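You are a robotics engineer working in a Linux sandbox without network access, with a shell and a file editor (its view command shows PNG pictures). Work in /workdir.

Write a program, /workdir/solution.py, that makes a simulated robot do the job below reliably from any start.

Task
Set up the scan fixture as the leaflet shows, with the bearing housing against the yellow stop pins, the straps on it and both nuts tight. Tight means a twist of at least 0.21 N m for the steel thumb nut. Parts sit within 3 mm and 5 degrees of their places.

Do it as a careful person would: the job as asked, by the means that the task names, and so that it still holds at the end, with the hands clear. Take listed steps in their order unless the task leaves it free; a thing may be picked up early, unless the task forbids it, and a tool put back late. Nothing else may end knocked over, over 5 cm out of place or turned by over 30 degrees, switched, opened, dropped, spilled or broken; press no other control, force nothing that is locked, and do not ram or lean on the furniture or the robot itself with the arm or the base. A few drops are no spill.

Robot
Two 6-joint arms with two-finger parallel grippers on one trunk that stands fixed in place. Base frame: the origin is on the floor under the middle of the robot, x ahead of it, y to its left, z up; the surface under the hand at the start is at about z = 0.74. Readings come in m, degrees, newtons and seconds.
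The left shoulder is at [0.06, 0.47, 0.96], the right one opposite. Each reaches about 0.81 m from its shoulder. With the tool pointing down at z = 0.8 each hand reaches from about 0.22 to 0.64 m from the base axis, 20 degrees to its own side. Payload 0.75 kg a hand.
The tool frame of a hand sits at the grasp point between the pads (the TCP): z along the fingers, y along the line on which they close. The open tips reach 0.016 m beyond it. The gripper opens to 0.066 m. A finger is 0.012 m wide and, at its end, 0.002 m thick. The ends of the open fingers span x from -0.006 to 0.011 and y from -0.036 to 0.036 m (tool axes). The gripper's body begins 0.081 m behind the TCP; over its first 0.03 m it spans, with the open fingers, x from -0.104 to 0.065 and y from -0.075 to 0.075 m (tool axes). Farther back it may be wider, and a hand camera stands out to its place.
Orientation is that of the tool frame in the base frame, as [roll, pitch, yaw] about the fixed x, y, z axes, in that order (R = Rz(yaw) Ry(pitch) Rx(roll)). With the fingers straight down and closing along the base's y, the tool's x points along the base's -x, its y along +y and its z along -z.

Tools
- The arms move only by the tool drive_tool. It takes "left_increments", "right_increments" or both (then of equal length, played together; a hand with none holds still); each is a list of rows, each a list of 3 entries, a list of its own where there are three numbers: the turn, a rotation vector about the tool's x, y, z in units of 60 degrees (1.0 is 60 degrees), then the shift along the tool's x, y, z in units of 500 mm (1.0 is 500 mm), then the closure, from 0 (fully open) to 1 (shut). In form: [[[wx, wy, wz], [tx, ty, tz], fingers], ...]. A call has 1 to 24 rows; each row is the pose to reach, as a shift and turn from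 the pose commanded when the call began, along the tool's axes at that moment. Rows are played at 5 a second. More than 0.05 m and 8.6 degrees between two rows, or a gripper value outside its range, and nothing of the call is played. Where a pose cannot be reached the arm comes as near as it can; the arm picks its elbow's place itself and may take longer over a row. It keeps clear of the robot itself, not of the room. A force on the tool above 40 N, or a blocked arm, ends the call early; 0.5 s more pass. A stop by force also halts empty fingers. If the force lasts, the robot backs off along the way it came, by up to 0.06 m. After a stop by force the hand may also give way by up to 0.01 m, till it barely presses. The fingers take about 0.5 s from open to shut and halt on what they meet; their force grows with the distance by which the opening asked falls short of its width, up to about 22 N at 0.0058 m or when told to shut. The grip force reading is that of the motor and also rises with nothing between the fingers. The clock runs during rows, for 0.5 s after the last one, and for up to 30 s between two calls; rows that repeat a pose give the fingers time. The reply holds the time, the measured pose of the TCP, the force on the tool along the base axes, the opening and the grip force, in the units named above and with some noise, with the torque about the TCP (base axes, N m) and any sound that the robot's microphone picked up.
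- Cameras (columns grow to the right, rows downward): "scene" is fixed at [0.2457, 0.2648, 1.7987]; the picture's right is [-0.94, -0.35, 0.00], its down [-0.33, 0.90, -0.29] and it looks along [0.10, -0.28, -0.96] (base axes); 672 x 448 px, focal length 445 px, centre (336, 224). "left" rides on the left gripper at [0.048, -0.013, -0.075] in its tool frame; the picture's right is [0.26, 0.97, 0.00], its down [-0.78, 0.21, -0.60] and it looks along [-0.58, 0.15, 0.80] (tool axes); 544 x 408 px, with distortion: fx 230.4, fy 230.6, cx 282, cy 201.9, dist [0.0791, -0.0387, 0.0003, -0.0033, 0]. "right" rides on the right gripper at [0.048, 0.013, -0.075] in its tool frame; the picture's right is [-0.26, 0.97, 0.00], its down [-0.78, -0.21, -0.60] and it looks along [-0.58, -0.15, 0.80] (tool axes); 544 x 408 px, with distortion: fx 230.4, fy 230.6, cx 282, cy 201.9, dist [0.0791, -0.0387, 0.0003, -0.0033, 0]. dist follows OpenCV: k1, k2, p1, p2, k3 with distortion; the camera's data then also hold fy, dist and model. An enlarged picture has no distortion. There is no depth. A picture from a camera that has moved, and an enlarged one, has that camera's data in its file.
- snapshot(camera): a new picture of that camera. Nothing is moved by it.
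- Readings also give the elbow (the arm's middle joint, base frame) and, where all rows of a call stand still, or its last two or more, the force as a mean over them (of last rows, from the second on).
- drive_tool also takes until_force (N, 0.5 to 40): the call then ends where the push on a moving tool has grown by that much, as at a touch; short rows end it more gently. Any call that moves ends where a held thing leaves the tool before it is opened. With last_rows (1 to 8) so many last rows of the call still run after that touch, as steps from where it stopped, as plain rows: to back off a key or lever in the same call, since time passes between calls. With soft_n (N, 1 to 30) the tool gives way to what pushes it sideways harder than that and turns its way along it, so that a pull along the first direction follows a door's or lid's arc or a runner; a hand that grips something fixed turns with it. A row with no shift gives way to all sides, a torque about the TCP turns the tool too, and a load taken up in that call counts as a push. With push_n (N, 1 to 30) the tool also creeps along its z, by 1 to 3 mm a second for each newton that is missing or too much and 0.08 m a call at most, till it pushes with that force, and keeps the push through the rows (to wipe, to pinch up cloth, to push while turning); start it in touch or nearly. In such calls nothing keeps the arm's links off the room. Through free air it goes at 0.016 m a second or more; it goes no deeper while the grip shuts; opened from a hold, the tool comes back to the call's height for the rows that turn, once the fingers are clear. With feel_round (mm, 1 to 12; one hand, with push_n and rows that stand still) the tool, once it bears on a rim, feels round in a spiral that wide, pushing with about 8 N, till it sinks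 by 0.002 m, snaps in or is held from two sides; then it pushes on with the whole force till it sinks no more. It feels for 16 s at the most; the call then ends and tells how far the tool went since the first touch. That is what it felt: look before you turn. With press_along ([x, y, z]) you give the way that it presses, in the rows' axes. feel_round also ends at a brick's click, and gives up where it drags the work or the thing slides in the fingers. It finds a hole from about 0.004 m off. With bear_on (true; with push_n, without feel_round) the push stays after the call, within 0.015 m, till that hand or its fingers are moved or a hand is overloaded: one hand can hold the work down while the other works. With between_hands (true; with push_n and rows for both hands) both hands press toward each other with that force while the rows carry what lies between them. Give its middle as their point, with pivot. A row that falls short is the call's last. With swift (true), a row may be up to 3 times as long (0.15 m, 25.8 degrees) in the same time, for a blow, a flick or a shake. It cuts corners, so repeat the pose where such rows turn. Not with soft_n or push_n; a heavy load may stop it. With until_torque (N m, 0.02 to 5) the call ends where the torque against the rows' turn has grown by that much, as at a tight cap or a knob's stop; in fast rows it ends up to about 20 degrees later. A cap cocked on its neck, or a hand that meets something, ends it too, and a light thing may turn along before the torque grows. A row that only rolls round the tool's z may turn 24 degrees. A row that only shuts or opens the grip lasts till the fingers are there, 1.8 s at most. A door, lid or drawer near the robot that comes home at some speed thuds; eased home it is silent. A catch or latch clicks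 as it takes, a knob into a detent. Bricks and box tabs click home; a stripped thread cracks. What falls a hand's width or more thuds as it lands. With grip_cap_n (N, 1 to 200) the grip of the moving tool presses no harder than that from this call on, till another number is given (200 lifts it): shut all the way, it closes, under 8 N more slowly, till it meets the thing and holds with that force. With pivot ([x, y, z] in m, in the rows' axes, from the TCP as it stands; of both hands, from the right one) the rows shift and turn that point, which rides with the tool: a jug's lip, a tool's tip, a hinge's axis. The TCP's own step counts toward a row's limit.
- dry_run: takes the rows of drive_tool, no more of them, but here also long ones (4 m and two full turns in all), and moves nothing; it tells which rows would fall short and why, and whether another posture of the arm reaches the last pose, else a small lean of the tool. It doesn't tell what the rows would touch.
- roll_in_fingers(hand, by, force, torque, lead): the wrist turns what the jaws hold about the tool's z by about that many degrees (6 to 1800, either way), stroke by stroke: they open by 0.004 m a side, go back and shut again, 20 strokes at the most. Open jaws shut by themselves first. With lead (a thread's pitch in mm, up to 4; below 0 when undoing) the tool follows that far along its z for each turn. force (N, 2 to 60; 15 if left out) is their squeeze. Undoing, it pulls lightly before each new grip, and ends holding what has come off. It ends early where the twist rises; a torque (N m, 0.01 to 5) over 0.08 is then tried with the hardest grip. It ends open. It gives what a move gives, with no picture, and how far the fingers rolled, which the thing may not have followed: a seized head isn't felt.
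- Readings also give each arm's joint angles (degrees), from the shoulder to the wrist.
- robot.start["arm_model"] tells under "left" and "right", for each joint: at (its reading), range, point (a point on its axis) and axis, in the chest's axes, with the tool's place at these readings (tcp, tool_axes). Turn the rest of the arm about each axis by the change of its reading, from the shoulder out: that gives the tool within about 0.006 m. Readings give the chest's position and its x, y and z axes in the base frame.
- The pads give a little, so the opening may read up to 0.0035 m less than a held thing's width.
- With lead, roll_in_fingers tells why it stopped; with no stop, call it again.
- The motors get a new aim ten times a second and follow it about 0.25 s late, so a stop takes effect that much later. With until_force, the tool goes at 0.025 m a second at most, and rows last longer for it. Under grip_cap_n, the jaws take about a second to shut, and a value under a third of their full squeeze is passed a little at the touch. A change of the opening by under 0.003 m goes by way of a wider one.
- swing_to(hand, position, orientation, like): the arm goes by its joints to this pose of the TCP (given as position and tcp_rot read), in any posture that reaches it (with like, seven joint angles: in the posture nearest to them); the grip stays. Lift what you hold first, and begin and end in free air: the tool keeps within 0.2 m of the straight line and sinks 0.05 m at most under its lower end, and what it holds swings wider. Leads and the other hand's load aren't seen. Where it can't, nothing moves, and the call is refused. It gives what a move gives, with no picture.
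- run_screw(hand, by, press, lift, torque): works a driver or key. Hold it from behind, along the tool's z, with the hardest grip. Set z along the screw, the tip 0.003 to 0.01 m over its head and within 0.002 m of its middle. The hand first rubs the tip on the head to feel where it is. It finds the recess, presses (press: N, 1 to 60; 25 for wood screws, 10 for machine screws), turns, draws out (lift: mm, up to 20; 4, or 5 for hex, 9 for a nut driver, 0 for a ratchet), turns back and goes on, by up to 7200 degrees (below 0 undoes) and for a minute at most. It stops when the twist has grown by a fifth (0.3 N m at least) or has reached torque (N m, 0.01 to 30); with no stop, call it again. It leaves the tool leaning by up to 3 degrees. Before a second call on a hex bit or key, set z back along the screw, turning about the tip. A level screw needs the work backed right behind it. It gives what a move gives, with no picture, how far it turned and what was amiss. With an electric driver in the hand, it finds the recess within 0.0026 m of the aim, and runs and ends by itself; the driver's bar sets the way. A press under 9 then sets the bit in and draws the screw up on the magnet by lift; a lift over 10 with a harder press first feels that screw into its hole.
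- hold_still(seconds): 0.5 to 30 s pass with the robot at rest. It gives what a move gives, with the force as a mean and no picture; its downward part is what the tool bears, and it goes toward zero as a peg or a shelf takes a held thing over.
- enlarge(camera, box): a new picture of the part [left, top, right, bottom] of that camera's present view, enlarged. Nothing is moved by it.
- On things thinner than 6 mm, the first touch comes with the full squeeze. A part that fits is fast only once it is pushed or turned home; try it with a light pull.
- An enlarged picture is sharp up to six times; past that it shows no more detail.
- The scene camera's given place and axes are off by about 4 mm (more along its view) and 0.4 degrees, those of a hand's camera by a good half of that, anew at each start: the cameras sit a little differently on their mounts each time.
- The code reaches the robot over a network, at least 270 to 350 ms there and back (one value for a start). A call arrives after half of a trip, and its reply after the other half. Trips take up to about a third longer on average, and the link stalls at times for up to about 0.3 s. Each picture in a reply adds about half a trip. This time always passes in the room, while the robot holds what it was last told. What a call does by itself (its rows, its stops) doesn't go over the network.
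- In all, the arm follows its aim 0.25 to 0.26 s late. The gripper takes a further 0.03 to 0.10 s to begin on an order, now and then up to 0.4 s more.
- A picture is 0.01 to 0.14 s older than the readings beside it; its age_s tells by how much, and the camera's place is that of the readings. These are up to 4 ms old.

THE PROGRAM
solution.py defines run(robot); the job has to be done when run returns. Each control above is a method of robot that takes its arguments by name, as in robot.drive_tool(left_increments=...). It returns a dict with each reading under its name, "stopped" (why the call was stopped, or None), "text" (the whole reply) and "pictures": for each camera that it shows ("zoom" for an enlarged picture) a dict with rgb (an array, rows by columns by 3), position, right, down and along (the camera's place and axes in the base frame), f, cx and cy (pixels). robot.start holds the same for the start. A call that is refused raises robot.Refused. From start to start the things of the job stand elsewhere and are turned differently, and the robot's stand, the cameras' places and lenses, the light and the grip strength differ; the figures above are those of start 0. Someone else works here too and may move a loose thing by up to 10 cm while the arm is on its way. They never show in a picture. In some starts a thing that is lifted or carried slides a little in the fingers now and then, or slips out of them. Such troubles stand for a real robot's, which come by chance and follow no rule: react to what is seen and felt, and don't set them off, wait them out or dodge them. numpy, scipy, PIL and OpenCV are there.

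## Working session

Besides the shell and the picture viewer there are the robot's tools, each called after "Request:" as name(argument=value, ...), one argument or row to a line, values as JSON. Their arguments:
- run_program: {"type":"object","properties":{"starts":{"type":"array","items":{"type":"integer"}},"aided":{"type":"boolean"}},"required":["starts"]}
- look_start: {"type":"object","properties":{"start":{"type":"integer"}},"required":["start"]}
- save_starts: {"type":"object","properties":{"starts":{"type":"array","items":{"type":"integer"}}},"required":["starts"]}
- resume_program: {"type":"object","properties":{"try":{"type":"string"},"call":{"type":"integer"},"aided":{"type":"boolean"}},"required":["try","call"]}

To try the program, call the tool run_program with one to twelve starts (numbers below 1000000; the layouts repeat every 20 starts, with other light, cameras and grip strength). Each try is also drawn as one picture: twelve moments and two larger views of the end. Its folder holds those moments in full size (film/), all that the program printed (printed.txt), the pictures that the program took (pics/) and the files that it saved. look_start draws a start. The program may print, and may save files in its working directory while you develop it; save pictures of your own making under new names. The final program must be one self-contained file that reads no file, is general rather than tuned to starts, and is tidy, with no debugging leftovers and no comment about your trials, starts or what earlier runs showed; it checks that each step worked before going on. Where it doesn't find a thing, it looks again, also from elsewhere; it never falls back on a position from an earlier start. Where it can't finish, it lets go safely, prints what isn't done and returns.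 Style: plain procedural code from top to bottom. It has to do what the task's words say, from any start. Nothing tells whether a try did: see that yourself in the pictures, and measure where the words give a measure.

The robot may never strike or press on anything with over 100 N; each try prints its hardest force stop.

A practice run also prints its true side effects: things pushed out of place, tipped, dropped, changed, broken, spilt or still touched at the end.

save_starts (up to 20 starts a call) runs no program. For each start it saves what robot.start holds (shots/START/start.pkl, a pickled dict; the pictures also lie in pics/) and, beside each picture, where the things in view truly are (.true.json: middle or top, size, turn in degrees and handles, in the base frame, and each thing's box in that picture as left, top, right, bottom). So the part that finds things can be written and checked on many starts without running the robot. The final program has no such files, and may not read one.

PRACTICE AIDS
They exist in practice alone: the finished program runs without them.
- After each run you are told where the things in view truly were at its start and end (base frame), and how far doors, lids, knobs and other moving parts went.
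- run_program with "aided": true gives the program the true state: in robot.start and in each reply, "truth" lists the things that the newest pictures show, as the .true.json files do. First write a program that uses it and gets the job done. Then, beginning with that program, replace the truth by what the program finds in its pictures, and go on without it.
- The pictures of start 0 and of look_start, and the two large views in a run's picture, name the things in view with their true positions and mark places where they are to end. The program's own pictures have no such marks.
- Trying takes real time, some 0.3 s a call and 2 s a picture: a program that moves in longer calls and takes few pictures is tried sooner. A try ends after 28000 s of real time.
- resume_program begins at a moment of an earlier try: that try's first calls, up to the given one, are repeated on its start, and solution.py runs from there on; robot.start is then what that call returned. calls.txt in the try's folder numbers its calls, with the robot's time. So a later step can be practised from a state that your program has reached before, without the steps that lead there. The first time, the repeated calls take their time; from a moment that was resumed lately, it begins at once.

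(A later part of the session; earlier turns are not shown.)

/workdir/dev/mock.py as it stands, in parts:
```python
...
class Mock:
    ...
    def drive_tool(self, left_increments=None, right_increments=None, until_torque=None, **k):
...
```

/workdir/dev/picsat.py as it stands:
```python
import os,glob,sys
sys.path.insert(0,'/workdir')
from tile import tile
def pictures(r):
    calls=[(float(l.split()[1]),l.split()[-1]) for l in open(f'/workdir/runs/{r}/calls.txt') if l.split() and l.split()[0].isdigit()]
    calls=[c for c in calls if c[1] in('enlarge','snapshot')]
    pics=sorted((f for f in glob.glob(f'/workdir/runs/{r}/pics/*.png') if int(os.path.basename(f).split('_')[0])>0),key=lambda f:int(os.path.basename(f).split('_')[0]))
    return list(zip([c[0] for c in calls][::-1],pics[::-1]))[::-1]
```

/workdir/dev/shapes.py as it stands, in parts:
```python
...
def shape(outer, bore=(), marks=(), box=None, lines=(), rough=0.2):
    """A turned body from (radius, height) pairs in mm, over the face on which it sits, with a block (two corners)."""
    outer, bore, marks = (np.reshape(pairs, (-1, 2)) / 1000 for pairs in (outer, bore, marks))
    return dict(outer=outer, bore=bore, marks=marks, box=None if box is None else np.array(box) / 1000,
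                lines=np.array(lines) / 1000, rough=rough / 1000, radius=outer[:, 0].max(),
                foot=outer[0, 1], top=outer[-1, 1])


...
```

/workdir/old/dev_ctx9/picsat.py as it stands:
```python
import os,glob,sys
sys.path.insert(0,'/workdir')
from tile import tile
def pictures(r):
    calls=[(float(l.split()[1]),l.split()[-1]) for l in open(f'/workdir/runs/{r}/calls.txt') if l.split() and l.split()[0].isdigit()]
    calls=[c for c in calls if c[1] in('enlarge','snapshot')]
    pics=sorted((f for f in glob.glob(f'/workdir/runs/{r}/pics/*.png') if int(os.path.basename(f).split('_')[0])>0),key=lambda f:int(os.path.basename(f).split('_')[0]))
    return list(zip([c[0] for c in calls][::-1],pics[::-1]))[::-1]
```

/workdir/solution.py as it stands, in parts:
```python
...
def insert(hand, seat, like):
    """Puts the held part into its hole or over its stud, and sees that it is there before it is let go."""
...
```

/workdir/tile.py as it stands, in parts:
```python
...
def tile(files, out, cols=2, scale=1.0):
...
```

View /workdir/runs/026_start150/film.png

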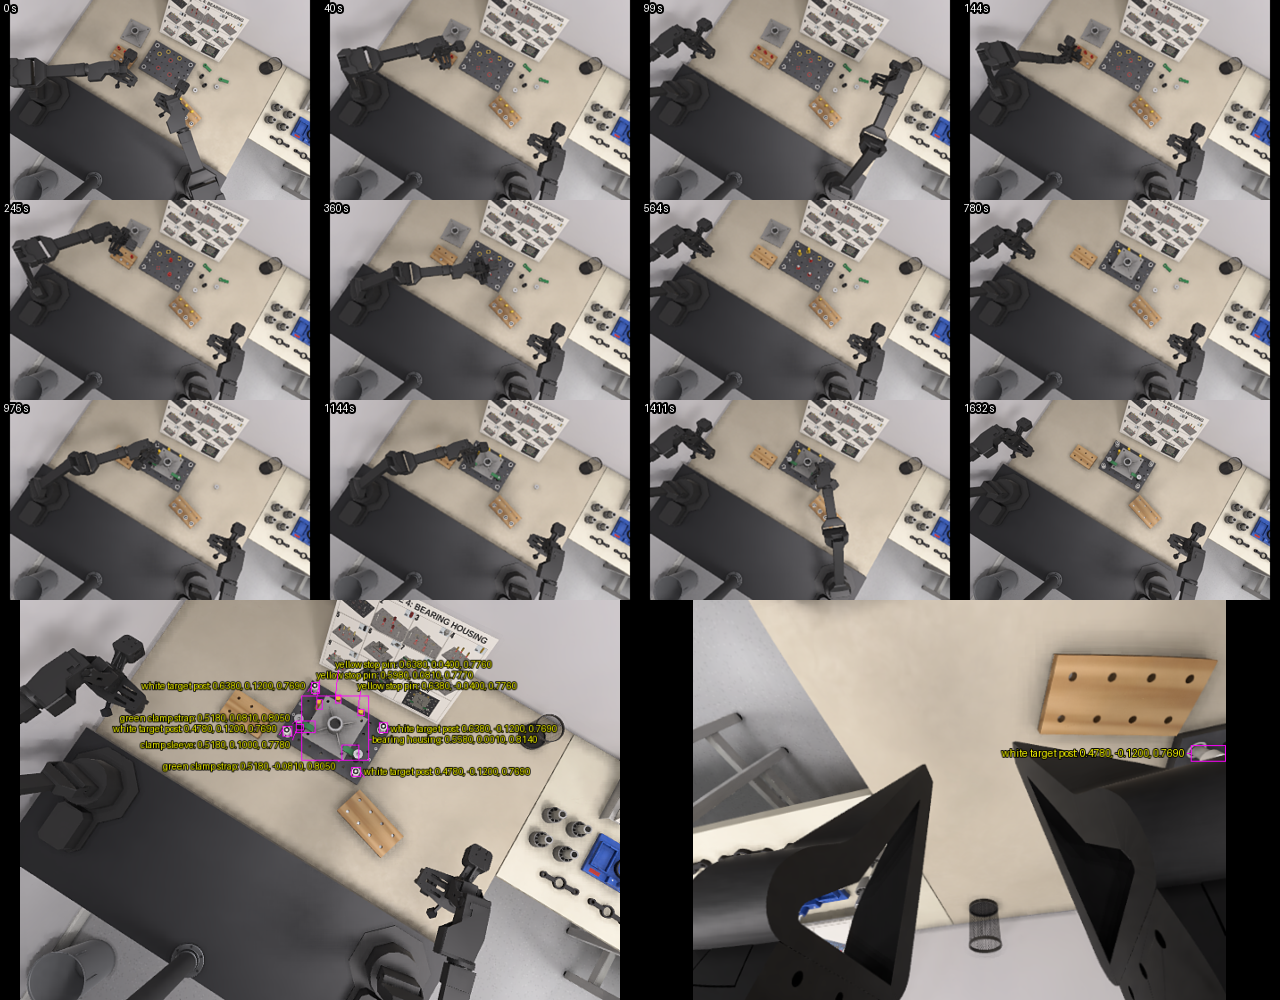

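View /workdir/runs/026_start157/film.png

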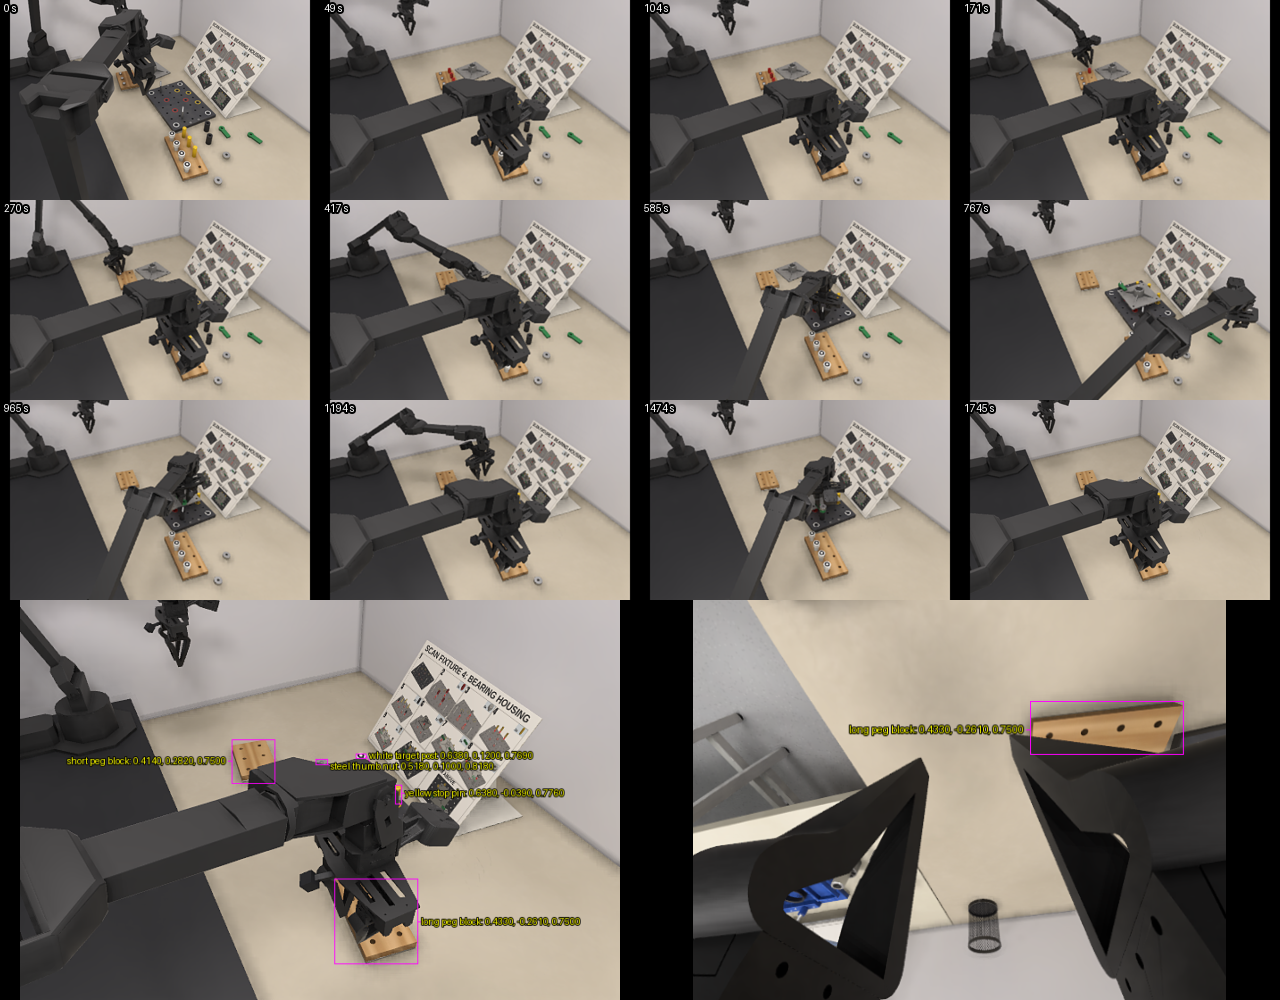

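```bash
cd /workdir && cat tile.py; python -c "
import sys
sys.path.insert(0,'dev')
from picsat import *
for r in ('026_start150','026_start157'):
    for t,f in pictures(r)[-16:]: print(t,f)
"; grep -n "def " solution.py | tail -70
```

```text
import sys, cv2, numpy as np
def tile(files, out, cols=2, scale=1.0):
    ims=[cv2.imread(f) if isinstance(f,str) else f for f in files]
    h=max(i.shape[0] for i in ims); w=max(i.shape[1] for i in ims)
    pad=[]
    for i,f in zip(ims,files):
        c=np.zeros((h,w,3),np.uint8); c[:i.shape[0],:i.shape[1]]=i
        if isinstance(f,str): cv2.putText(c,f.split('/')[-1][:-4],(3,14),0,0.5,(0,255,255),1)
        pad.append(c)
    while len(pad)%cols: pad.append(np.zeros((h,w,3),np.uint8))
    im=np.vstack([np.hstack(pad[i:i+cols]) for i in range(0,len(pad),cols)])
    if scale!=1: im=cv2.resize(im,None,fx=scale,fy=scale,interpolation=cv2.INTER_AREA if scale<1 else cv2.INTER_CUBIC)
    cv2.imwrite(out,im)
if __name__=='__main__':
    tile(sys.argv[4:], sys.argv[1], int(sys.argv[2]), float(sys.argv[3]))
1525.4 /workdir/runs/026_start150/pics/754_zoom.png
1532.6 /workdir/runs/026_start150/pics/756_zoom.png
1546.3 /workdir/runs/026_start150/pics/762_left.png
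1547.2 /workdir/runs/026_start150/pics/763_zoom.png
1555.3 /workdir/runs/026_start150/pics/767_zoom.png
1560.4 /workdir/runs/026_start150/pics/770_zoom.png
1569.7 /workdir/runs/026_start150/pics/774_zoom.png
1581.7 /workdir/runs/026_start150/pics/779_right.png
1582.4 /workdir/runs/026_start150/pics/780_zoom.png
1592.7 /workdir/runs/026_start150/pics/786_zoom.png
1597.8 /workdir/runs/026_start150/pics/789_zoom.png
1602.6 /workdir/runs/026_start150/pics/791_zoom.png
1614.1 /workdir/runs/026_start150/pics/796_right.png
1614.7 /workdir/runs/026_start150/pics/797_zoom.png
1622.5 /workdir/runs/026_start150/pics/801_zoom.png
1627.5 /workdir/runs/026_start150/pics/804_zoom.png
1634.8 /workdir/runs/026_start157/pics/786_zoom.png
1645.6 /workdir/runs/026_start157/pics/789_zoom.png
1659.6 /workdir/runs/026_start157/pics/795_right.png
1660.3 /workdir/runs/026_start157/pics/796_zoom.png
1669.8 /workdir/runs/026_start157/pics/801_zoom.png
1674.8 /workdir/runs/026_start157/pics/804_zoom.png
1679.8 /workdir/runs/026_start157/pics/806_zoom.png
1694.2 /workdir/runs/026_start157/pics/813_right.png
1695.0 /workdir/runs/026_start157/pics/814_zoom.png
1705.8 /workdir/runs/026_start157/pics/820_zoom.png
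1710.7 /workdir/runs/026_start157/pics/823_zoom.png
1715.0 /workdir/runs/026_start157/pics/825_zoom.png
1727.3 /workdir/runs/026_start157/pics/832_right.png
1728.0 /workdir/runs/026_start157/pics/833_zoom.png
1735.6 /workdir/runs/026_start157/pics/837_zoom.png
1740.5 /workdir/runs/026_start157/pics/840_zoom.png
1127:def resting_places(part, tilt=0.0):
1141:def plan_route(parts, seat):
1158:def plan_nudge(part):
1166:    def merit(way):
1172:    def cost(choice):
1190:def floor_at(points):
1201:def ways_to_lie(kind):
1214:def hide_known(picture):
1225:def likely_poses(pictures, kind, middle, half, step):
1251:def misfit(part):
1258:def body_colour(pictures, part):
1266:def doubt(pictures, part):
1272:def step_shown(pictures, pose):
1284:def best_fits(pictures, kind, middle, half):
1300:def find_housing(pictures, middle, half):
1312:def find_fallen(pictures, kind, middle, half):
1340:def nearest_hand(place):
1344:def held_pose(hand):
1349:def note_grip(hand, pose):
1355:def above_all(hand, pose):
1363:def fly(hand, pose, opening=None):
1379:def go_home(hand):
1385:def travel(hand, pose, opening=None):
1392:def calibrate_fingers(hand):
1403:def calibrate(hand):
1415:def aim_camera(hand, spot, turn, least_lean, distance):
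1427:def views_of(hand, points, margin):
1436:def look_over(hand, spot, kinds, turn=0.0):
1449:def survey(hand, kinds, turns=(0, 0.5, -0.5)):
1456:def search(kind, spots):
1470:def find_again(kind):
1484:def lose(part):
1491:def settle(hand, pose, across, height, tries):
1502:def shut_on(hand, kind):
1508:def release(hand, kind):
1519:def hover(hand, part, axes):
1524:def grasp(hand, part, axes):
1538:def take(hand, part, axes):
1556:def nudge(part):
1567:def look_at_held(hand, floor=0.0):
1588:def tool_for(hand, pose, like):
1597:def offsets(kind, pose, seat):
1605:def sits(part, seat):
1609:def thread(hand, seat, like, shift):
1619:def press_home(hand, seat, like, forces):
1627:def insert(hand, seat, like):
1646:def level_out(hand, seat, like):
1658:def inspect(hand, part, pose):
1677:def set_down(hand, end, like):
1700:def lay_down(hand):
1721:def pin_gaps(pose):
1727:def against_pins(pose, play, lean):
1731:def lower_housing(hand, seat):
1749:def measure_housing(hand, part):
1759:def land_housing(hand, seat):
1773:def set_housing(hand, seat):
1805:def roll_to(hand, angle, rest=0, **options):
1810:def twist(hand):
1815:def nut_pose(hand, seat, angle, aside=0.0):
1825:def grip_nut(hand, seat, angle, aside=0.0):
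1843:def run_down(hand, seat, height):
1864:def pinch_up(hand, seat):
1875:def tighten(hand, nut, seat):
1892:def check_strap(hand):
1904:def carry(part, hand, take_axes, put_axes, end):
1923:def install(kind, seat):
1948:def fasten(start):
1960:def prepare():
1975:def withdraw():
1985:def run(robot):
```

```bash
cd /workdir && sed -n 1800,2005p solution.py
```

```text
STROKE = 2.6
EDGE_GRIP = 0.0045
TIGHT = 0.40


def roll_to(hand, angle, rest=0, **options):
    """Turns the wrist alone until its joint's aim is this angle."""
    return send(hand, [np.r_[S[hand]['aim'][:5], angle]] * (1 + rest), **options)


def twist(hand):
    """The torque with which the hand turns clockwise."""
    return S['reply'][hand + '_wrist_torque'][2]


def nut_pose(hand, seat, angle, aside=0.0):
    """The tool pose on the nut with the wrist's joint at this angle; the hand leans a little if the reach needs it."""
    for lean in np.radians(np.arange(6)):
        axes = tool_axes(bearing(hand, seat[0]), lean) @ about_z(-SIDE[hand] * angle)
        pose = seat[0] + UP * (NUT_GRIP - 0.012) - axes @ [-aside, 0, 0.012], axes
        if strain(joints_for(hand, *pose)) < 0.65:
            break
    return pose


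def grip_nut(hand, seat, angle, aside=0.0):
    """Turns the open hand over the nut and grips it, with its axis on the stud or so far aside along the pads."""
    pose = nut_pose(hand, seat, angle, aside)
    for _ in range(5):
        move(hand, raised(tool_pose(hand), max(pose[0][2] + 0.022 - tool_pose(hand)[0][2], 0)), 0.01)
        synchronise(hand)
        roll_to(hand, joints_for(hand, *pose)[5])
        follow(hand, path_through(hand, (raised(pose, 0.02), 0.005), (pose, 0.005)), learn=0.3)
        if np.abs(settle(hand, pose, 0.0012, 0.0015, 6)).max() < 0.0027:
            if not shut_on(hand, 'nut'):
                raise Dropped('the nut is not between the fingers')
            if tool_pose(hand)[0][2] > pose[0][2] - 0.004:
                return
            set_opening(hand, NUT_OPENING)
        S[hand]['synced'] = False
    raise Trouble('the hand does not come to rest round the nut')


def run_down(hand, seat, height):
    """Turns a nut that stands so high over its seat, stroke by stroke, until it resists.

    The hand bears on the nut until the thread has drawn it down, and never lets it go higher up than it took it."""
    clockwise = -SIDE[hand]
    for _ in range(14):
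        grip_nut(hand, raised(seat, 0.4 * max(height, 0)), -clockwise * STROKE)
        gripped = tool_pose(hand)
        if height > NUT_TRAVEL - 0.0015:
            follow(hand, [S[hand]['q']], force=-8 * UP)
        resists = roll_to(hand, clockwise * STROKE, until_torque=0.12) or twist(hand) > 0.22
        rise = tool_pose(hand)[0][2] - gripped[0][2]
        if rise > 0.0015:
            move(hand, (gripped[0], tool_pose(hand)[1]), 0.002, force=-5 * UP)
        else:
            height -= 0.001
        set_opening(hand, NUT_OPENING)
        if resists:
            return


def pinch_up(hand, seat):
    """Twists the nut with the pads' edges in its knurl, which holds more than their faces. Returns the most torque."""
    twists = [0.0]
    grip_nut(hand, seat, 0, EDGE_GRIP)
    while len(twists) < 8 and twists[-1] < TIGHT + 0.05 and S[hand]['opening'] > 0.0245:
        roll_to(hand, S[hand]['aim'][5] - SIDE[hand] * np.radians(4), 1)
        twists.append(twist(hand))
    set_opening(hand, NUT_OPENING)
    return max(twists)


def tighten(hand, nut, seat):
    """Screws a nut on its stud down until it has twice borne the torque of a tight nut. Returns whether it is tight."""
    travel(hand, raised(nut_pose(hand, seat, 0), 0.03), NUT_OPENING)
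    torques = []
    try:
        while len(torques) < 6 and sum(torque >= TIGHT for torque in torques) < 2:
            if max(torques[-2:], default=0) < 0.2:
                run_down(hand, seat, 0 if torques else nut['pose'][0][2] - seat[0][2])
            torques.append(pinch_up(hand, seat))
    except Dropped as trouble:
        print('Recovering: %s.' % trouble)
    print('The %s nut has borne %.2f N m, as the wrist reads it.' % (hand, max(torques, default=0)))
    release(hand, 'nut')
    inspect(hand, nut, seat)
    return max(torques, default=0) > TIGHT - 0.07 and nut['match'] >= 0.5 and nut['pose'][0][2] < seat[0][2] + 0.004


def check_strap(hand):
    """Sees that the strap under this hand's nut still points as it should."""
    strap = next(thing for thing in S['things'] if thing['kind'] == 'strap' and nearest_hand(thing['pose'][0]) == hand)
    pictures = views_of(hand, body_of(strap), 0.015)
    found = locate(pictures, strap, [0.002, 0.002, 0.002, 0.04, 0.08, 0.3], strap['pose'][0][2])
    turn = wrap(yaw_of(found['pose']) - yaw_of(strap['pose']))
    if found['match'] < 0.35 or abs(turn) > np.radians(5.5):
        raise Trouble('the strap has turned under its nut')


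# ---------------------------------------------------------------- the job

def carry(part, hand, take_axes, put_axes, end):
    """Takes a part to its end. If it slips out or cannot be seated, it is left to be looked for."""
    part.setdefault('origin', part['pose'][0])
    try:
        if take(hand, part, take_axes):
            set_down(hand, end, put_axes)
    except Dropped as trouble:
        print('Recovering: %s.' % trouble)
        part['pose'] = held_pose(hand)
        release(hand, part['kind'])
        if part['kind'] != 'housing' and np.linalg.norm((part['pose'][0] - end[0])[:2]) < 0.01:
            inspect(hand, part, end)
        else:
            lose(part)
    except Stuck as trouble:
        print('Recovering: %s.' % trouble)
        lay_down(hand)


def install(kind, seat):
    """Brings a part of this kind to its seat, and returns it."""
    for _ in range(24):
        if S['lost'] or not loose(kind):
            find_again(kind)
        parts = [part for part in loose(kind) if 'fallen' in part or 'origin' in part] or loose(kind)
        if not parts:
            raise Trouble('a %s cannot be found' % kind)
        if kind == 'housing':
            yaw = yaw_of(parts[0]['pose'])
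            seat = upright(seat[0], yaw - wrap(yaw, np.pi / 2))
        route = plan_route(parts, seat)
        if not route:
            if parts[0].get('fallen'):
                nudge(parts[0])
            lose(parts[0])
            continue
        part = route[0]
        carry(*route)
        if part['state'] == 'set' or (part['pose'] is seat and sits(part, seat)):
            part['state'], S['headroom'] = 'set', 0.0
            return part
    raise Trouble('the %s could not be set' % kind)


def fasten(start):
    """Puts a nut on the start of its thread and tightens it; one that comes off or tilts is put on anew."""
    hand, seat, nut = nearest_hand(start[0]), raised(start, -NUT_TRAVEL), install('nut', start)
    for _ in range(4):
        if tighten(hand, nut, seat):
            return check_strap(hand)
        if nut['match'] < 0.5 or (offsets('nut', nut['pose'], start) > [0.003, 0.0025, 0.1]).any():
            nut['state'] = 'loose'
            nut = install('nut', start)
    raise Trouble('the nut does not screw down tight')


def prepare():
    """Calibrates both arms and notes where the parts are."""
    note_fixed_things()
    for hand in SIDE:
        calibrate_fingers(hand)
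    for hand in SIDE:
        calibrate(hand)
        survey(hand, SUPPLIES[hand])
        note_rack(SUPPLIES[hand][:2])
        for part in [part for kind in SUPPLIES[hand][2:] for part in loose(kind)]:
            if block_gaps(part['pose'][0][None] + UP * 0.002).min() < 0.001:
                forget(part)
        survey(hand, SUPPLIES[hand][2:])


def withdraw():
    """Lays down what the hands still hold and takes them clear of the work."""
    for hand in sorted(SIDE, key=lambda hand: S[hand]['home']):
        if S[hand]['held']:
            lay_down(hand)
        elif S[hand]['closure'] == 1 and S[hand]['opening'] > 0.006:
            release(hand, 'nut')
        go_home(hand)


def run(robot):
    """Takes the leaflet's steps in their order, and leaves the hands clear whether or not all have worked."""
    begin(robot)
    steps = seats()
    try:
        prepare()
        while steps:
            kind, seat = steps[0]
            if kind == 'nut':
                fasten(seat)
            else:
                install(kind, seat)
            steps.pop(0)
        print('The fixture is set up.')
    except (Trouble, robot.Refused) as trouble:
        print('Stopped: %s.' % trouble)
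        print('Not done: %s.' % ', '.join('%s at (%.2f, %.2f)' % (kind, *seat[0][:2]) for kind, seat in steps))
    try:
        withdraw()
    except (Trouble, robot.Refused) as trouble:
        print('Not done: taking the hands clear (%s).' % trouble)
```

```bash
cd /workdir && python -c "
import sys
sys.path.insert(0,'dev')
from picsat import *
import cv2
for r in ('026_start150','026_start157'):
    P=pictures(r)
    print(r, [(t,f.split('/')[-1]) for t,f in P if t>1250])
"; grep -n "" runs/026_start157/calls.txt | sed -n '560,700p' | awk '{print $2,$4}' | tr '\n' ';'
```

```text
026_start150 [(1259.4, '636_right.png'), (1260.2, '637_zoom.png'), (1268.0, '641_zoom.png'), (1272.8, '645_zoom.png'), (1468.3, '727_zoom.png'), (1473.7, '729_zoom.png'), (1479.4, '731_zoom.png'), (1483.5, '733_zoom.png'), (1496.4, '739_zoom.png'), (1508.7, '744_left.png'), (1509.5, '745_zoom.png'), (1520.4, '751_zoom.png'), (1525.4, '754_zoom.png'), (1532.6, '756_zoom.png'), (1546.3, '762_left.png'), (1547.2, '763_zoom.png'), (1555.3, '767_zoom.png'), (1560.4, '770_zoom.png'), (1569.7, '774_zoom.png'), (1581.7, '779_right.png'), (1582.4, '780_zoom.png'), (1592.7, '786_zoom.png'), (1597.8, '789_zoom.png'), (1602.6, '791_zoom.png'), (1614.1, '796_right.png'), (1614.7, '797_zoom.png'), (1622.5, '801_zoom.png'), (1627.5, '804_zoom.png')]
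026_start157 [(1281.9, '616_zoom.png'), (1285.4, '618_zoom.png'), (1291.0, '620_zoom.png'), (1295.2, '622_zoom.png'), (1306.2, '627_zoom.png'), (1316.6, '632_right.png'), (1317.4, '633_zoom.png'), (1326.4, '639_zoom.png'), (1331.3, '642_zoom.png'), (1541.8, '738_zoom.png'), (1546.7, '740_zoom.png'), (1552.2, '742_zoom.png'), (1556.2, '745_zoom.png'), (1561.5, '747_zoom.png'), (1572.7, '752_right.png'), (1573.3, '753_zoom.png'), (1582.7, '758_zoom.png'), (1587.6, '761_zoom.png'), (1600.2, '766_zoom.png'), (1618.0, '775_left.png'), (1618.7, '776_zoom.png'), (1629.9, '782_zoom.png'), (1634.8, '786_zoom.png'), (1645.6, '789_zoom.png'), (1659.6, '795_right.png'), (1660.3, '796_zoom.png'), (1669.8, '801_zoom.png'), (1674.8, '804_zoom.png'), (1679.8, '806_zoom.png'), (1694.2, '813_right.png'), (1695.0, '814_zoom.png'), (1705.8, '820_zoom.png'), (1710.7, '823_zoom.png'), (1715.0, '825_zoom.png'), (1727.3, '832_right.png'), (1728.0, '833_zoom.png'), (1735.6, '837_zoom.png'), (1740.5, '840_zoom.png')]
1291.0 enlarge;1294.8 drive_tool;1295.2 enlarge;1299.6 drive_tool;1301.1 drive_tool;1302.1 swing_to;1305.8 drive_tool;1306.2 enlarge;1309.1 drive_tool;1310.3 drive_tool;1312.2 drive_tool;1316.2 drive_tool;1316.6 snapshot;1317.4 enlarge;1319.7 drive_tool;1321.3 drive_tool;1322.8 drive_tool;1326.0 drive_tool;1326.4 enlarge;1328.5 drive_tool;1331.0 drive_tool;1331.3 enlarge;1333.4 drive_tool;1334.9 drive_tool;1337.3 drive_tool;1339.8 drive_tool;1341.3 drive_tool;1342.9 drive_tool;1344.4 drive_tool;1345.8 drive_tool;1347.6 drive_tool;1349.5 drive_tool;1354.3 drive_tool;1355.8 drive_tool;1357.7 drive_tool;1362.6 drive_tool;1365.1 drive_tool;1366.5 drive_tool;1368.0 drive_tool;1369.2 drive_tool;1371.1 drive_tool;1376.0 drive_tool;1377.5 drive_tool;1379.3 drive_tool;1384.2 drive_tool;1386.8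 drive_tool;1388.5 drive_tool;1390.0 drive_tool;1391.8 drive_tool;1399.0 drive_tool;1400.5 drive_tool;1402.3 drive_tool;1407.3 drive_tool;1410.0 drive_tool;1411.8 drive_tool;1416.8 drive_tool;1418.2 drive_tool;1420.1 drive_tool;1425.0 drive_tool;1427.6 drive_tool;1429.2 drive_tool;1430.4 drive_tool;1438.5 drive_tool;1440.0 drive_tool;1441.8 drive_tool;1446.7 drive_tool;1449.3 drive_tool;1450.8 drive_tool;1452.1 drive_tool;1457.4 drive_tool;1458.9 drive_tool;1460.8 drive_tool;1465.7 drive_tool;1468.3 drive_tool;1469.6 drive_tool;1474.4 drive_tool;1475.9 drive_tool;1477.8 drive_tool;1482.7 drive_tool;1485.4 drive_tool;1487.1 drive_tool;1488.7 drive_tool;1490.2 drive_tool;1491.8 drive_tool;1493.3 drive_tool;1494.5 drive_tool;1498.8 drive_tool;1500.3 drive_tool;1502.5 drive_tool;1503.6 swing_to;1504.9 drive_tool;1507.5 drive_tool;1508.8 drive_tool;1510.0 drive_tool;1511.3 drive_tool;1512.5 drive_tool;1513.8 drive_tool;1515.1 drive_tool;1516.3 drive_tool;1518.0 drive_tool;1519.8 drive_tool;1521.1 drive_tool;1523.7 drive_tool;1525.2 drive_tool;1527.0 drive_tool;1528.2 drive_tool;1529.5 drive_tool;1530.7 drive_tool;1532.0 drive_tool;1533.2 drive_tool;1534.5 drive_tool;1535.7 drive_tool;1537.2 drive_tool;1539.0 drive_tool;1541.5 drive_tool;1541.8 enlarge;1546.3 drive_tool;1546.7 enlarge;1551.9 drive_tool;1552.2 enlarge;1555.9 drive_tool;1556.2 enlarge;1561.2 drive_tool;1561.5 enlarge;1564.4 drive_tool;1565.7 drive_tool;1567.9 drive_tool;1572.4 drive_tool;1572.7 snapshot;1573.3 enlarge;1576.0 drive_tool;1577.4 drive_tool;1580.3 drive_tool;1582.3 drive_tool;1582.7 enlarge;1584.8 drive_tool;1587.2 drive_tool;1587.6 enlarge;1592.3 drive_tool;1593.8 drive_tool;1594.8 swing_to;
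```

```bash
cd /workdir && python -c "
import sys
sys.path.insert(0,'dev')
from picsat import *
import cv2
def mk(r,names,out):
    ims=[]
    for n in names:
        im=cv2.imread(f'/workdir/runs/{r}/pics/{n}.png')
        s=400/max(im.shape[:2]); im=cv2.resize(im,None,fx=s,fy=s,interpolation=cv2.INTER_AREA)
        cv2.putText(im,n,(3,14),0,0.5,(0,255,255),1)
        ims.append(im)
    tile(ims,out,4)
mk('026_start157',['616_zoom','618_zoom','620_zoom','622_zoom','738_zoom','740_zoom','742_zoom','745_zoom','761_zoom','786_zoom','804_zoom','840_zoom'],'/tmp/a157.png')
P=pictures('026_start150')
print([(t,f.split('/')[-1]) for t,f in P if 950<t<1260])
"
```

```text
[(955.0, '491_zoom.png'), (1223.3, '620_zoom.png'), (1227.1, '622_zoom.png'), (1232.8, '624_zoom.png'), (1236.9, '626_zoom.png'), (1248.5, '631_zoom.png'), (1259.4, '636_right.png')]
```

View /tmp/a157.png

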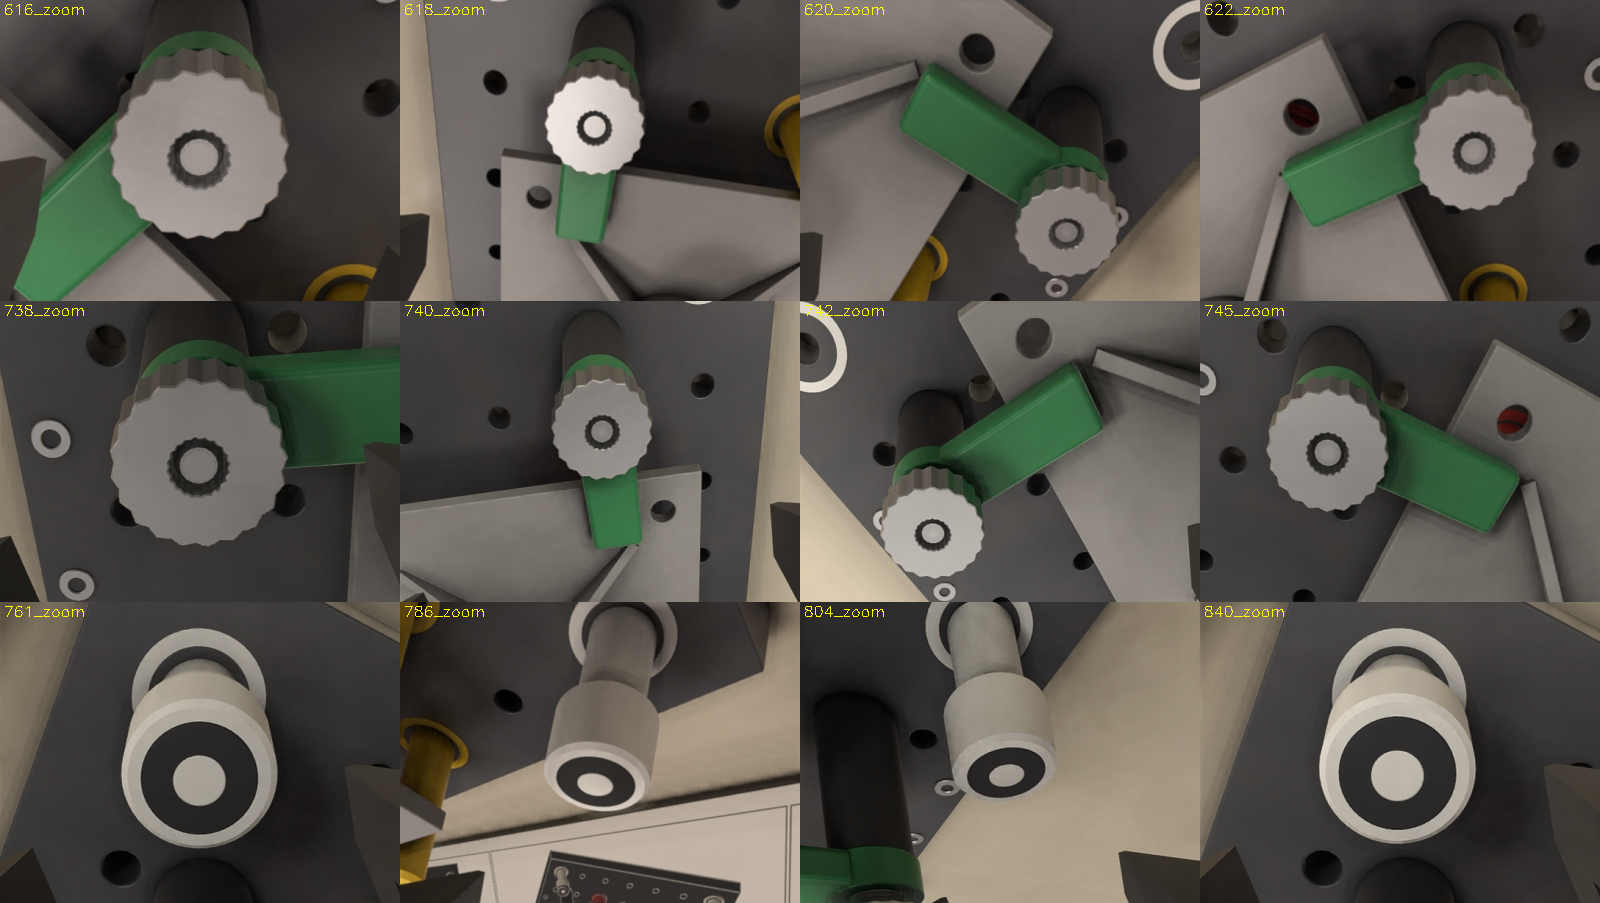

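```bash
cd /workdir && python -c "
import sys
sys.path.insert(0,'dev')
from picsat import *
import cv2
def mk(r,names,out):
    ims=[]
    for n in names:
        im=cv2.imread(f'/workdir/runs/{r}/pics/{n}.png')
        s=400/max(im.shape[:2]); im=cv2.resize(im,None,fx=s,fy=s,interpolation=cv2.INTER_AREA)
        cv2.putText(im,n,(3,14),0,0.5,(0,255,255),1)
        ims.append(im)
    tile(ims,out,4)
mk('026_start150',['491_zoom','620_zoom','622_zoom','624_zoom','645_zoom','727_zoom','729_zoom','731_zoom'],'/tmp/a150.png')
"; awk '$2>950 && $2<1230 {print $1,$2,$4}' runs/026_start150/calls.txt | tr '\n' ';'; echo; for d in runs/025_* runs/026_*; do echo $d $(grep borne $d/printed.txt | awk '{print $6}'); done
```

```text
438 952.0 drive_tool;439 954.6 drive_tool;440 955.0 enlarge;441 957.1 drive_tool;442 958.6 drive_tool;443 961.2 drive_tool;444 963.9 drive_tool;445 965.4 drive_tool;446 967.2 drive_tool;447 969.1 drive_tool;448 976.5 drive_tool;449 978.0 drive_tool;450 979.9 drive_tool;451 984.8 drive_tool;452 987.3 drive_tool;453 988.8 drive_tool;454 990.6 drive_tool;455 991.8 drive_tool;456 993.8 drive_tool;457 1000.3 drive_tool;458 1002.0 drive_tool;459 1003.9 drive_tool;460 1008.8 drive_tool;461 1011.3 drive_tool;462 1012.8 drive_tool;463 1014.1 drive_tool;464 1019.4 drive_tool;465 1021.1 drive_tool;466 1022.8 drive_tool;467 1027.7 drive_tool;468 1030.3 drive_tool;469 1032.0 drive_tool;470 1033.5 drive_tool;471 1035.0 drive_tool;472 1036.5 drive_tool;473 1038.2 drive_tool;474 1039.8 drive_tool;475 1041.1 drive_tool;476 1048.8 drive_tool;477 1050.7 drive_tool;478 1052.6 drive_tool;479 1057.5 drive_tool;480 1060.0 drive_tool;481 1062.0 drive_tool;482 1066.9 drive_tool;483 1068.8 drive_tool;484 1070.8 drive_tool;485 1075.7 drive_tool;486 1078.4 drive_tool;487 1079.7 drive_tool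;488 1084.6 drive_tool;489 1086.5 drive_tool;490 1088.3 drive_tool;491 1093.3 drive_tool;492 1095.8 drive_tool;493 1097.5 drive_tool;494 1099.0 drive_tool;495 1100.5 drive_tool;496 1102.0 drive_tool;497 1103.7 drive_tool;498 1111.4 drive_tool;499 1112.9 drive_tool;500 1114.6 drive_tool;501 1119.7 drive_tool;502 1122.2 drive_tool;503 1123.8 drive_tool;504 1125.5 drive_tool;505 1130.7 drive_tool;506 1132.6 drive_tool;507 1134.5 drive_tool;508 1135.6 swing_to;509 1136.7 drive_tool;510 1139.4 drive_tool;511 1140.9 drive_tool;512 1142.7 drive_tool;513 1144.0 drive_tool;514 1145.3 drive_tool;515 1146.8 drive_tool;516 1148.0 drive_tool;517 1149.5 drive_tool;518 1151.4 drive_tool;519 1152.5 drive_tool;520 1155.0 drive_tool;521 1157.0 drive_tool;522 1158.3 drive_tool;523 1159.6 drive_tool;524 1160.9 drive_tool;525 1162.4 drive_tool;526 1164.2 drive_tool;527 1165.4 drive_tool;528 1168.1 drive_tool;529 1169.9 drive_tool;530 1171.2 drive_tool;531 1172.5 drive_tool;532 1173.8 drive_tool;533 1175.3 drive_tool;534 1177.0 drive_tool;535 1178.1 drive_tool;536 1180.8 drive_tool;537 1182.3 drive_tool;538 1184.1 drive_tool;539 1185.4 drive_tool;540 1186.7 drive_tool;541 1188.0 drive_tool;542 1189.5 drive_tool;543 1191.2 drive_tool;544 1192.2 drive_tool;545 1194.8 drive_tool;546 1196.0 drive_tool;547 1197.3 drive_tool;548 1198.6 drive_tool;549 1199.9 drive_tool;550 1201.4 drive_tool;551 1203.4 drive_tool;552 1204.5 drive_tool;553 1207.1 drive_tool;554 1208.6 drive_tool;555 1210.0 drive_tool;556 1211.6 drive_tool;557 1213.3 drive_tool;558 1214.7 drive_tool;559 1216.0 drive_tool;560 1217.3 drive_tool;561 1218.8 drive_tool;562 1220.7 drive_tool;563 1223.0 drive_tool;564 1223.3 enlarge;565 1226.7 drive_tool;566 1227.1 enlarge;
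runs/025_start136 0.50 0.52
runs/025_start137 0.53 0.56
runs/025_start138 0.49 0.52
runs/025_start139 0.55 0.52
runs/025_start140 0.51 0.54
runs/025_start141 0.50 0.53
runs/025_start142 0.53 0.45
runs/025_start143 0.56 0.48
runs/025_start144 0.57 0.53
runs/025_start145 0.56 0.54
runs/025_start146 0.59 0.47
runs/025_start147 0.64 0.57
runs/026_start148 0.51 0.53
runs/026_start149 0.59 0.52
runs/026_start150 0.36 0.48
runs/026_start151 0.51 0.54
runs/026_start152 0.61 0.57
runs/026_start153 0.54 0.56
runs/026_start154 0.67 0.50
runs/026_start155 0.55 0.59
runs/026_start157 0.46 0.57
runs/026_start177 0.53 0.50
runs/026_start197 0.60 0.49
runs/026_start217 0.50 0.54
```

View /tmp/a150.png

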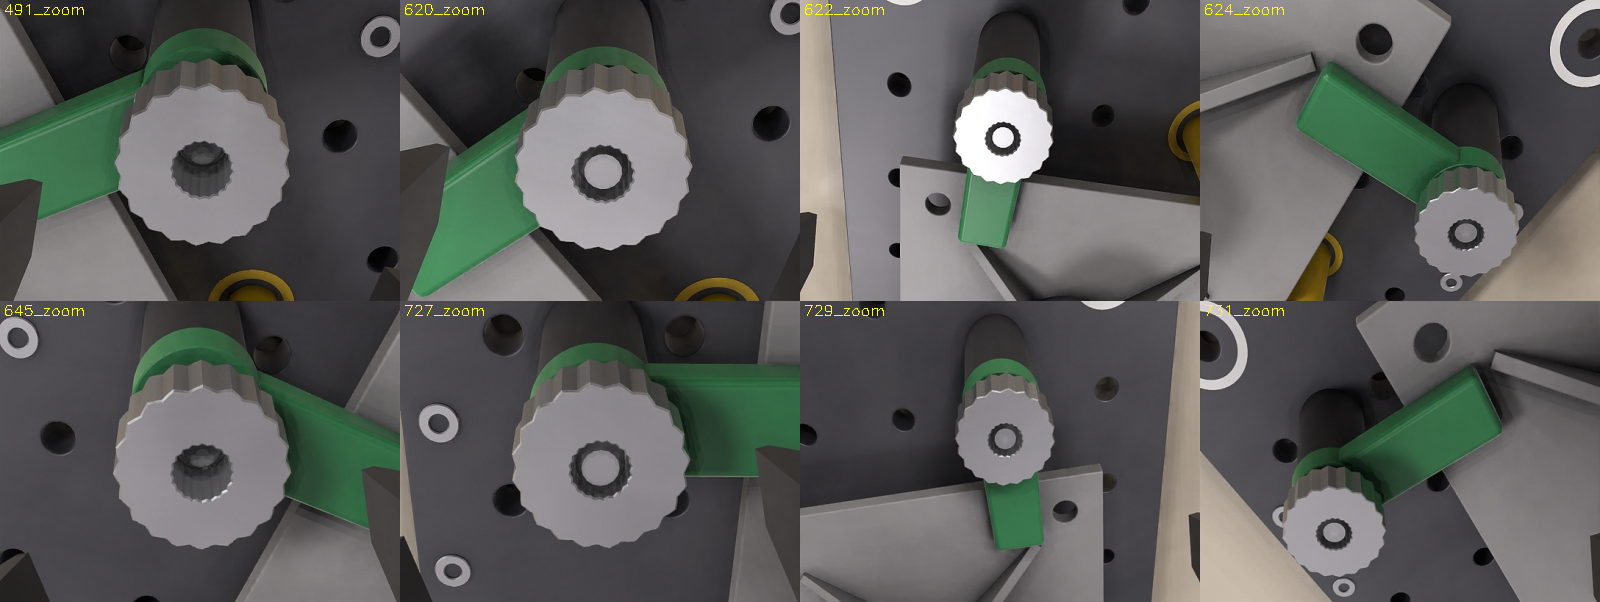

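```bash
cd /workdir && grep -n "NUT_OPENING\|NUT_GRIP\|NUT_TRAVEL" solution.py | head; grep -n "^def send" -A48 solution.py; grep -n "^def set_opening" -A22 solution.py; grep -n "^def shut_on" -A16 solution.py; grep -n "^def settle" -A10 solution.py; grep -n "^def synchronise" -A14 solution.py
```

```text
942:NUT_TRAVEL = 0.0075
958:    steps += [('nut', upright(stud + UP * (SHAPES['sleeve']['top'] + SHAPES['strap']['top'] + NUT_TRAVEL)))
1798:NUT_GRIP = 0.0235
1799:NUT_OPENING = 0.042
1819:        pose = seat[0] + UP * (NUT_GRIP - 0.012) - axes @ [-aside, 0, 0.012], axes
1838:            set_opening(hand, NUT_OPENING)
1851:        if height > NUT_TRAVEL - 0.0015:
1859:        set_opening(hand, NUT_OPENING)
1871:    set_opening(hand, NUT_OPENING)
1877:    travel(hand, raised(nut_pose(hand, seat, 0), 0.03), NUT_OPENING)
198:def send(hand, aims, closure=None, **options):
199-    """Plays joint aims as rows, in as many calls as they need. Returns why it was stopped, if it was."""
200-    arm = S[hand]
201-    if closure is not None:
202-        arm['closure'] = float(np.clip(closure, 0, 1))
203-    joints = [arm['aim']]
204-    for aim in aims:
205-        joints += in_steps(hand, joints[-1], in_range(aim))
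206-    poses = [chain(hand, q)[:2] for q in joints]
207-    for first in range(0, len(poses) - 1, 24):
208-        place, axes = poses[first]
209-        rows = [np.round([np.degrees(rotvec(axes.T @ r)) / 60, axes.T @ (p - place) / 0.5], 7).tolist()
210-                + [arm['closure']] for p, r in poses[first + 1:first + 25]]
211-        reply = S['robot'].drive_tool(**{hand + '_increments': rows}, **options)
212-        take_readings(reply)
213-        arm['aim'] = joints[first + len(rows)]
214-        if reply['stopped']:
215-            for each in SIDE:
216-                S[each].update(aim=S[each]['q'] - droop(each, S[each]['q'])[0], synced=False)
217-        if arm['held'] and (arm['opening'] < 0.006 or 'left the tool' in (reply['stopped'] or '')):
218-            raise Dropped('the %s slipped out of the fingers' % arm['held']['kind'])
219-        if reply['stopped']:
220-            return reply['stopped']
221-    return None
222-
223-
224-def follow(hand, path, closure=None, rest=1, learn=0.0, force=None, **options):
225-    """Leads the joints along a path of readings, aiming past their droop and friction.
226-
227-    It ends with the friction slack, or pressing with the given force."""
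228-    aims, last, push = [], S[hand]['q'], np.zeros(6)
229-    for q in path:
230-        hang, drag = droop(hand, q)
231-        push = np.clip(push + (q - last) / np.radians(0.12), -1, 1)
232-        aims.append(q - hang + push * drag)
233-        last = q
234-    if force is None:
235-        aims += [aims[-1]] * rest + [q - hang + 0.4 * push * drag]
236-    else:
237-        place, _, points, axes = chain(hand, q)
238-        aims += [aims[-1] + SOFTNESS * (np.cross(axes, place - points) @ force) * share for share in (0.3, 0.6, 1, 1)]
239-    stopped = send(hand, aims, closure, **options)
240-    if learn and not stopped:
241-        S[hand]['bias'] = np.clip(S[hand]['bias'] + learn * np.clip(S[hand]['q'] - q, -0.01, 0.01), -0.012, 0.012)
242-        S[hand]['synced'] &= (np.abs(S[hand]['bias']) < 0.012).sum() > 4
243-    return stopped
244-
245-
246-def heading_of(axes):
316:def set_opening(hand, width, **options):
317-    send(hand, [S[hand]['aim']] * 2, 1 - width / FULL_OPENING, **options)
318-
319-
320-def begin(robot):
321-    S.clear()
322-    S.update(robot=robot, things=[], blocks=[], rack_holes=[], doubted=np.zeros(3), lost_at=PLATE, lost=False,
323-             failed_grips=[], headroom=0.0, draws=np.random.default_rng(0))
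324-    for hand in SIDE:
325-        S[hand] = dict(errors=np.zeros(len(ERROR_PRIOR)), bias=np.zeros(6), closure=0.0, synced=False, views=[],
326-                       load=0.0, held=None, home=False)
327-    take_readings(robot.start)
328-    for hand, arm in ((hand, S[hand]) for hand in SIDE):
329-        place, axes = chain(hand, arm['q'])[:2]
330-        camera = given_pose(robot.start['pictures'][hand])
331-        arm['mount'] = arm['seen_mount'] = (axes.T @ (camera[0] - place), axes.T @ camera[1])
332-        arm['aim'] = arm['q'] - droop(hand, arm['q'])[0]
333-        arm['lens'] = {key: value for key, value in robot.start['pictures'][hand].items() if key != 'rgb'}
334-
335-
336-# ---------------------------------------------------------------- pictures
337-
338-HAND_PICTURE = np.array([544.0, 408.0])
1502:def shut_on(hand, kind):
1503-    """Shuts the jaws. Returns whether they stand as they do with such a part between them."""
1504-    send(hand, [S[hand]['aim']], 1.0)
1505-    return -0.005 < S[hand]['opening'] - 2 * SHAPES[kind]['radius'] < 0.004
1506-
1507-
1508-def release(hand, kind):
1509-    """Lets go without a jerk and lifts the hand straight off."""
1510-    pose = tool_pose(hand)
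1511-    S[hand].update(held=None, load=0.0)
1512-    if kind == 'housing':
1513-        set_opening(hand, opening_for(kind))
1514-    else:
1515-        follow(hand, [S[hand]['q']], 1 - opening_for(kind) / FULL_OPENING, rest=3)
1516-    move(hand, raised(pose, 0.04), 0.008)
1517-
1518-
1491:def settle(hand, pose, across, height, tries):
1492-    """Corrects the tool's place until it is within these distances, across and in height. Returns what is left."""
1493-    miss = tool_pose(hand)[0] - pose[0]
1494-    for _ in range(tries):
1495-        if np.hypot(*miss[:2]) < across and abs(miss[2]) < height:
1496-            break
1497-        move(hand, pose, 0.004, learn=0.3)
1498-        miss = tool_pose(hand)[0] - pose[0]
1499-    return miss
1500-
1501-
299:def synchronise(hand):
300-    """Makes the arm's aim known again; the hand must be in free air."""
301-    arm = S[hand]
302-    if arm['synced']:
303-        return
304-    arm['bias'] = arm['bias'] / 2
305-    aim = in_range(arm['q'] - droop(hand, arm['q'])[0])
306-    place, axes = chain(hand, aim)[:2]
307-    try:
308-        take_readings(S['robot'].swing_to(
309-            hand=hand, position=place.tolist(),
310-            orientation=Rotation.from_matrix(axes).as_euler('xyz', degrees=True).tolist()))
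311-    except S['robot'].Refused:
312-        return
313-    arm['aim'], arm['synced'] = aim, True
```

```bash
cd /workdir && cat > dev/probe150.py <<'EOF'
import numpy as np
def show(tag, r):
    print('%-14s pos %s roll %.1f open %.4f grip %.1f tz %.3f F %s %s' % (tag, r['left_position'], r['left_joint angles'][-1], r['left_opening'], r['left_grasp_force'], r['left_wrist_torque'][2], r['left_ft_force'], r['stopped']))
def run(robot):
    OPEN = 1 - 0.042 / 0.066
    def d(tag, turn=0, shift=(0, 0, 0), c=1.0, n=2):
        r = robot.drive_tool(left_increments=[[[0, 0, turn / 60], [s / 0.5 for s in shift], c]] * n)
        show(tag, r)
        return r
    show('start', robot.start)
    def pinch():
        k = 0
        while k < 7:
            r = d('roll', 4)
            k += 1
            if r['left_opening'] < 0.0245 or r['left_wrist_torque'][2] > 0.5: break
        d('open', c=OPEN)
        return k
    k = pinch()
    for _ in range(k + 2): d('free back', -4, c=OPEN)
    for _ in range(4): d('free cw', 4, c=OPEN)
    for _ in range(2): d('free back', -4, c=OPEN)
    for dx in (0.0015, 0.0015, 0.0015, 0.0015):
        d('shift %+.4f' % dx, 0, (dx, 0, 0), OPEN)
        d('shut', n=1)
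        k = pinch()
        for _ in range(k): d('free back', -4, c=OPEN)
EOF
cp dev/probe150.py solution.py
```

```text
(no output)
```

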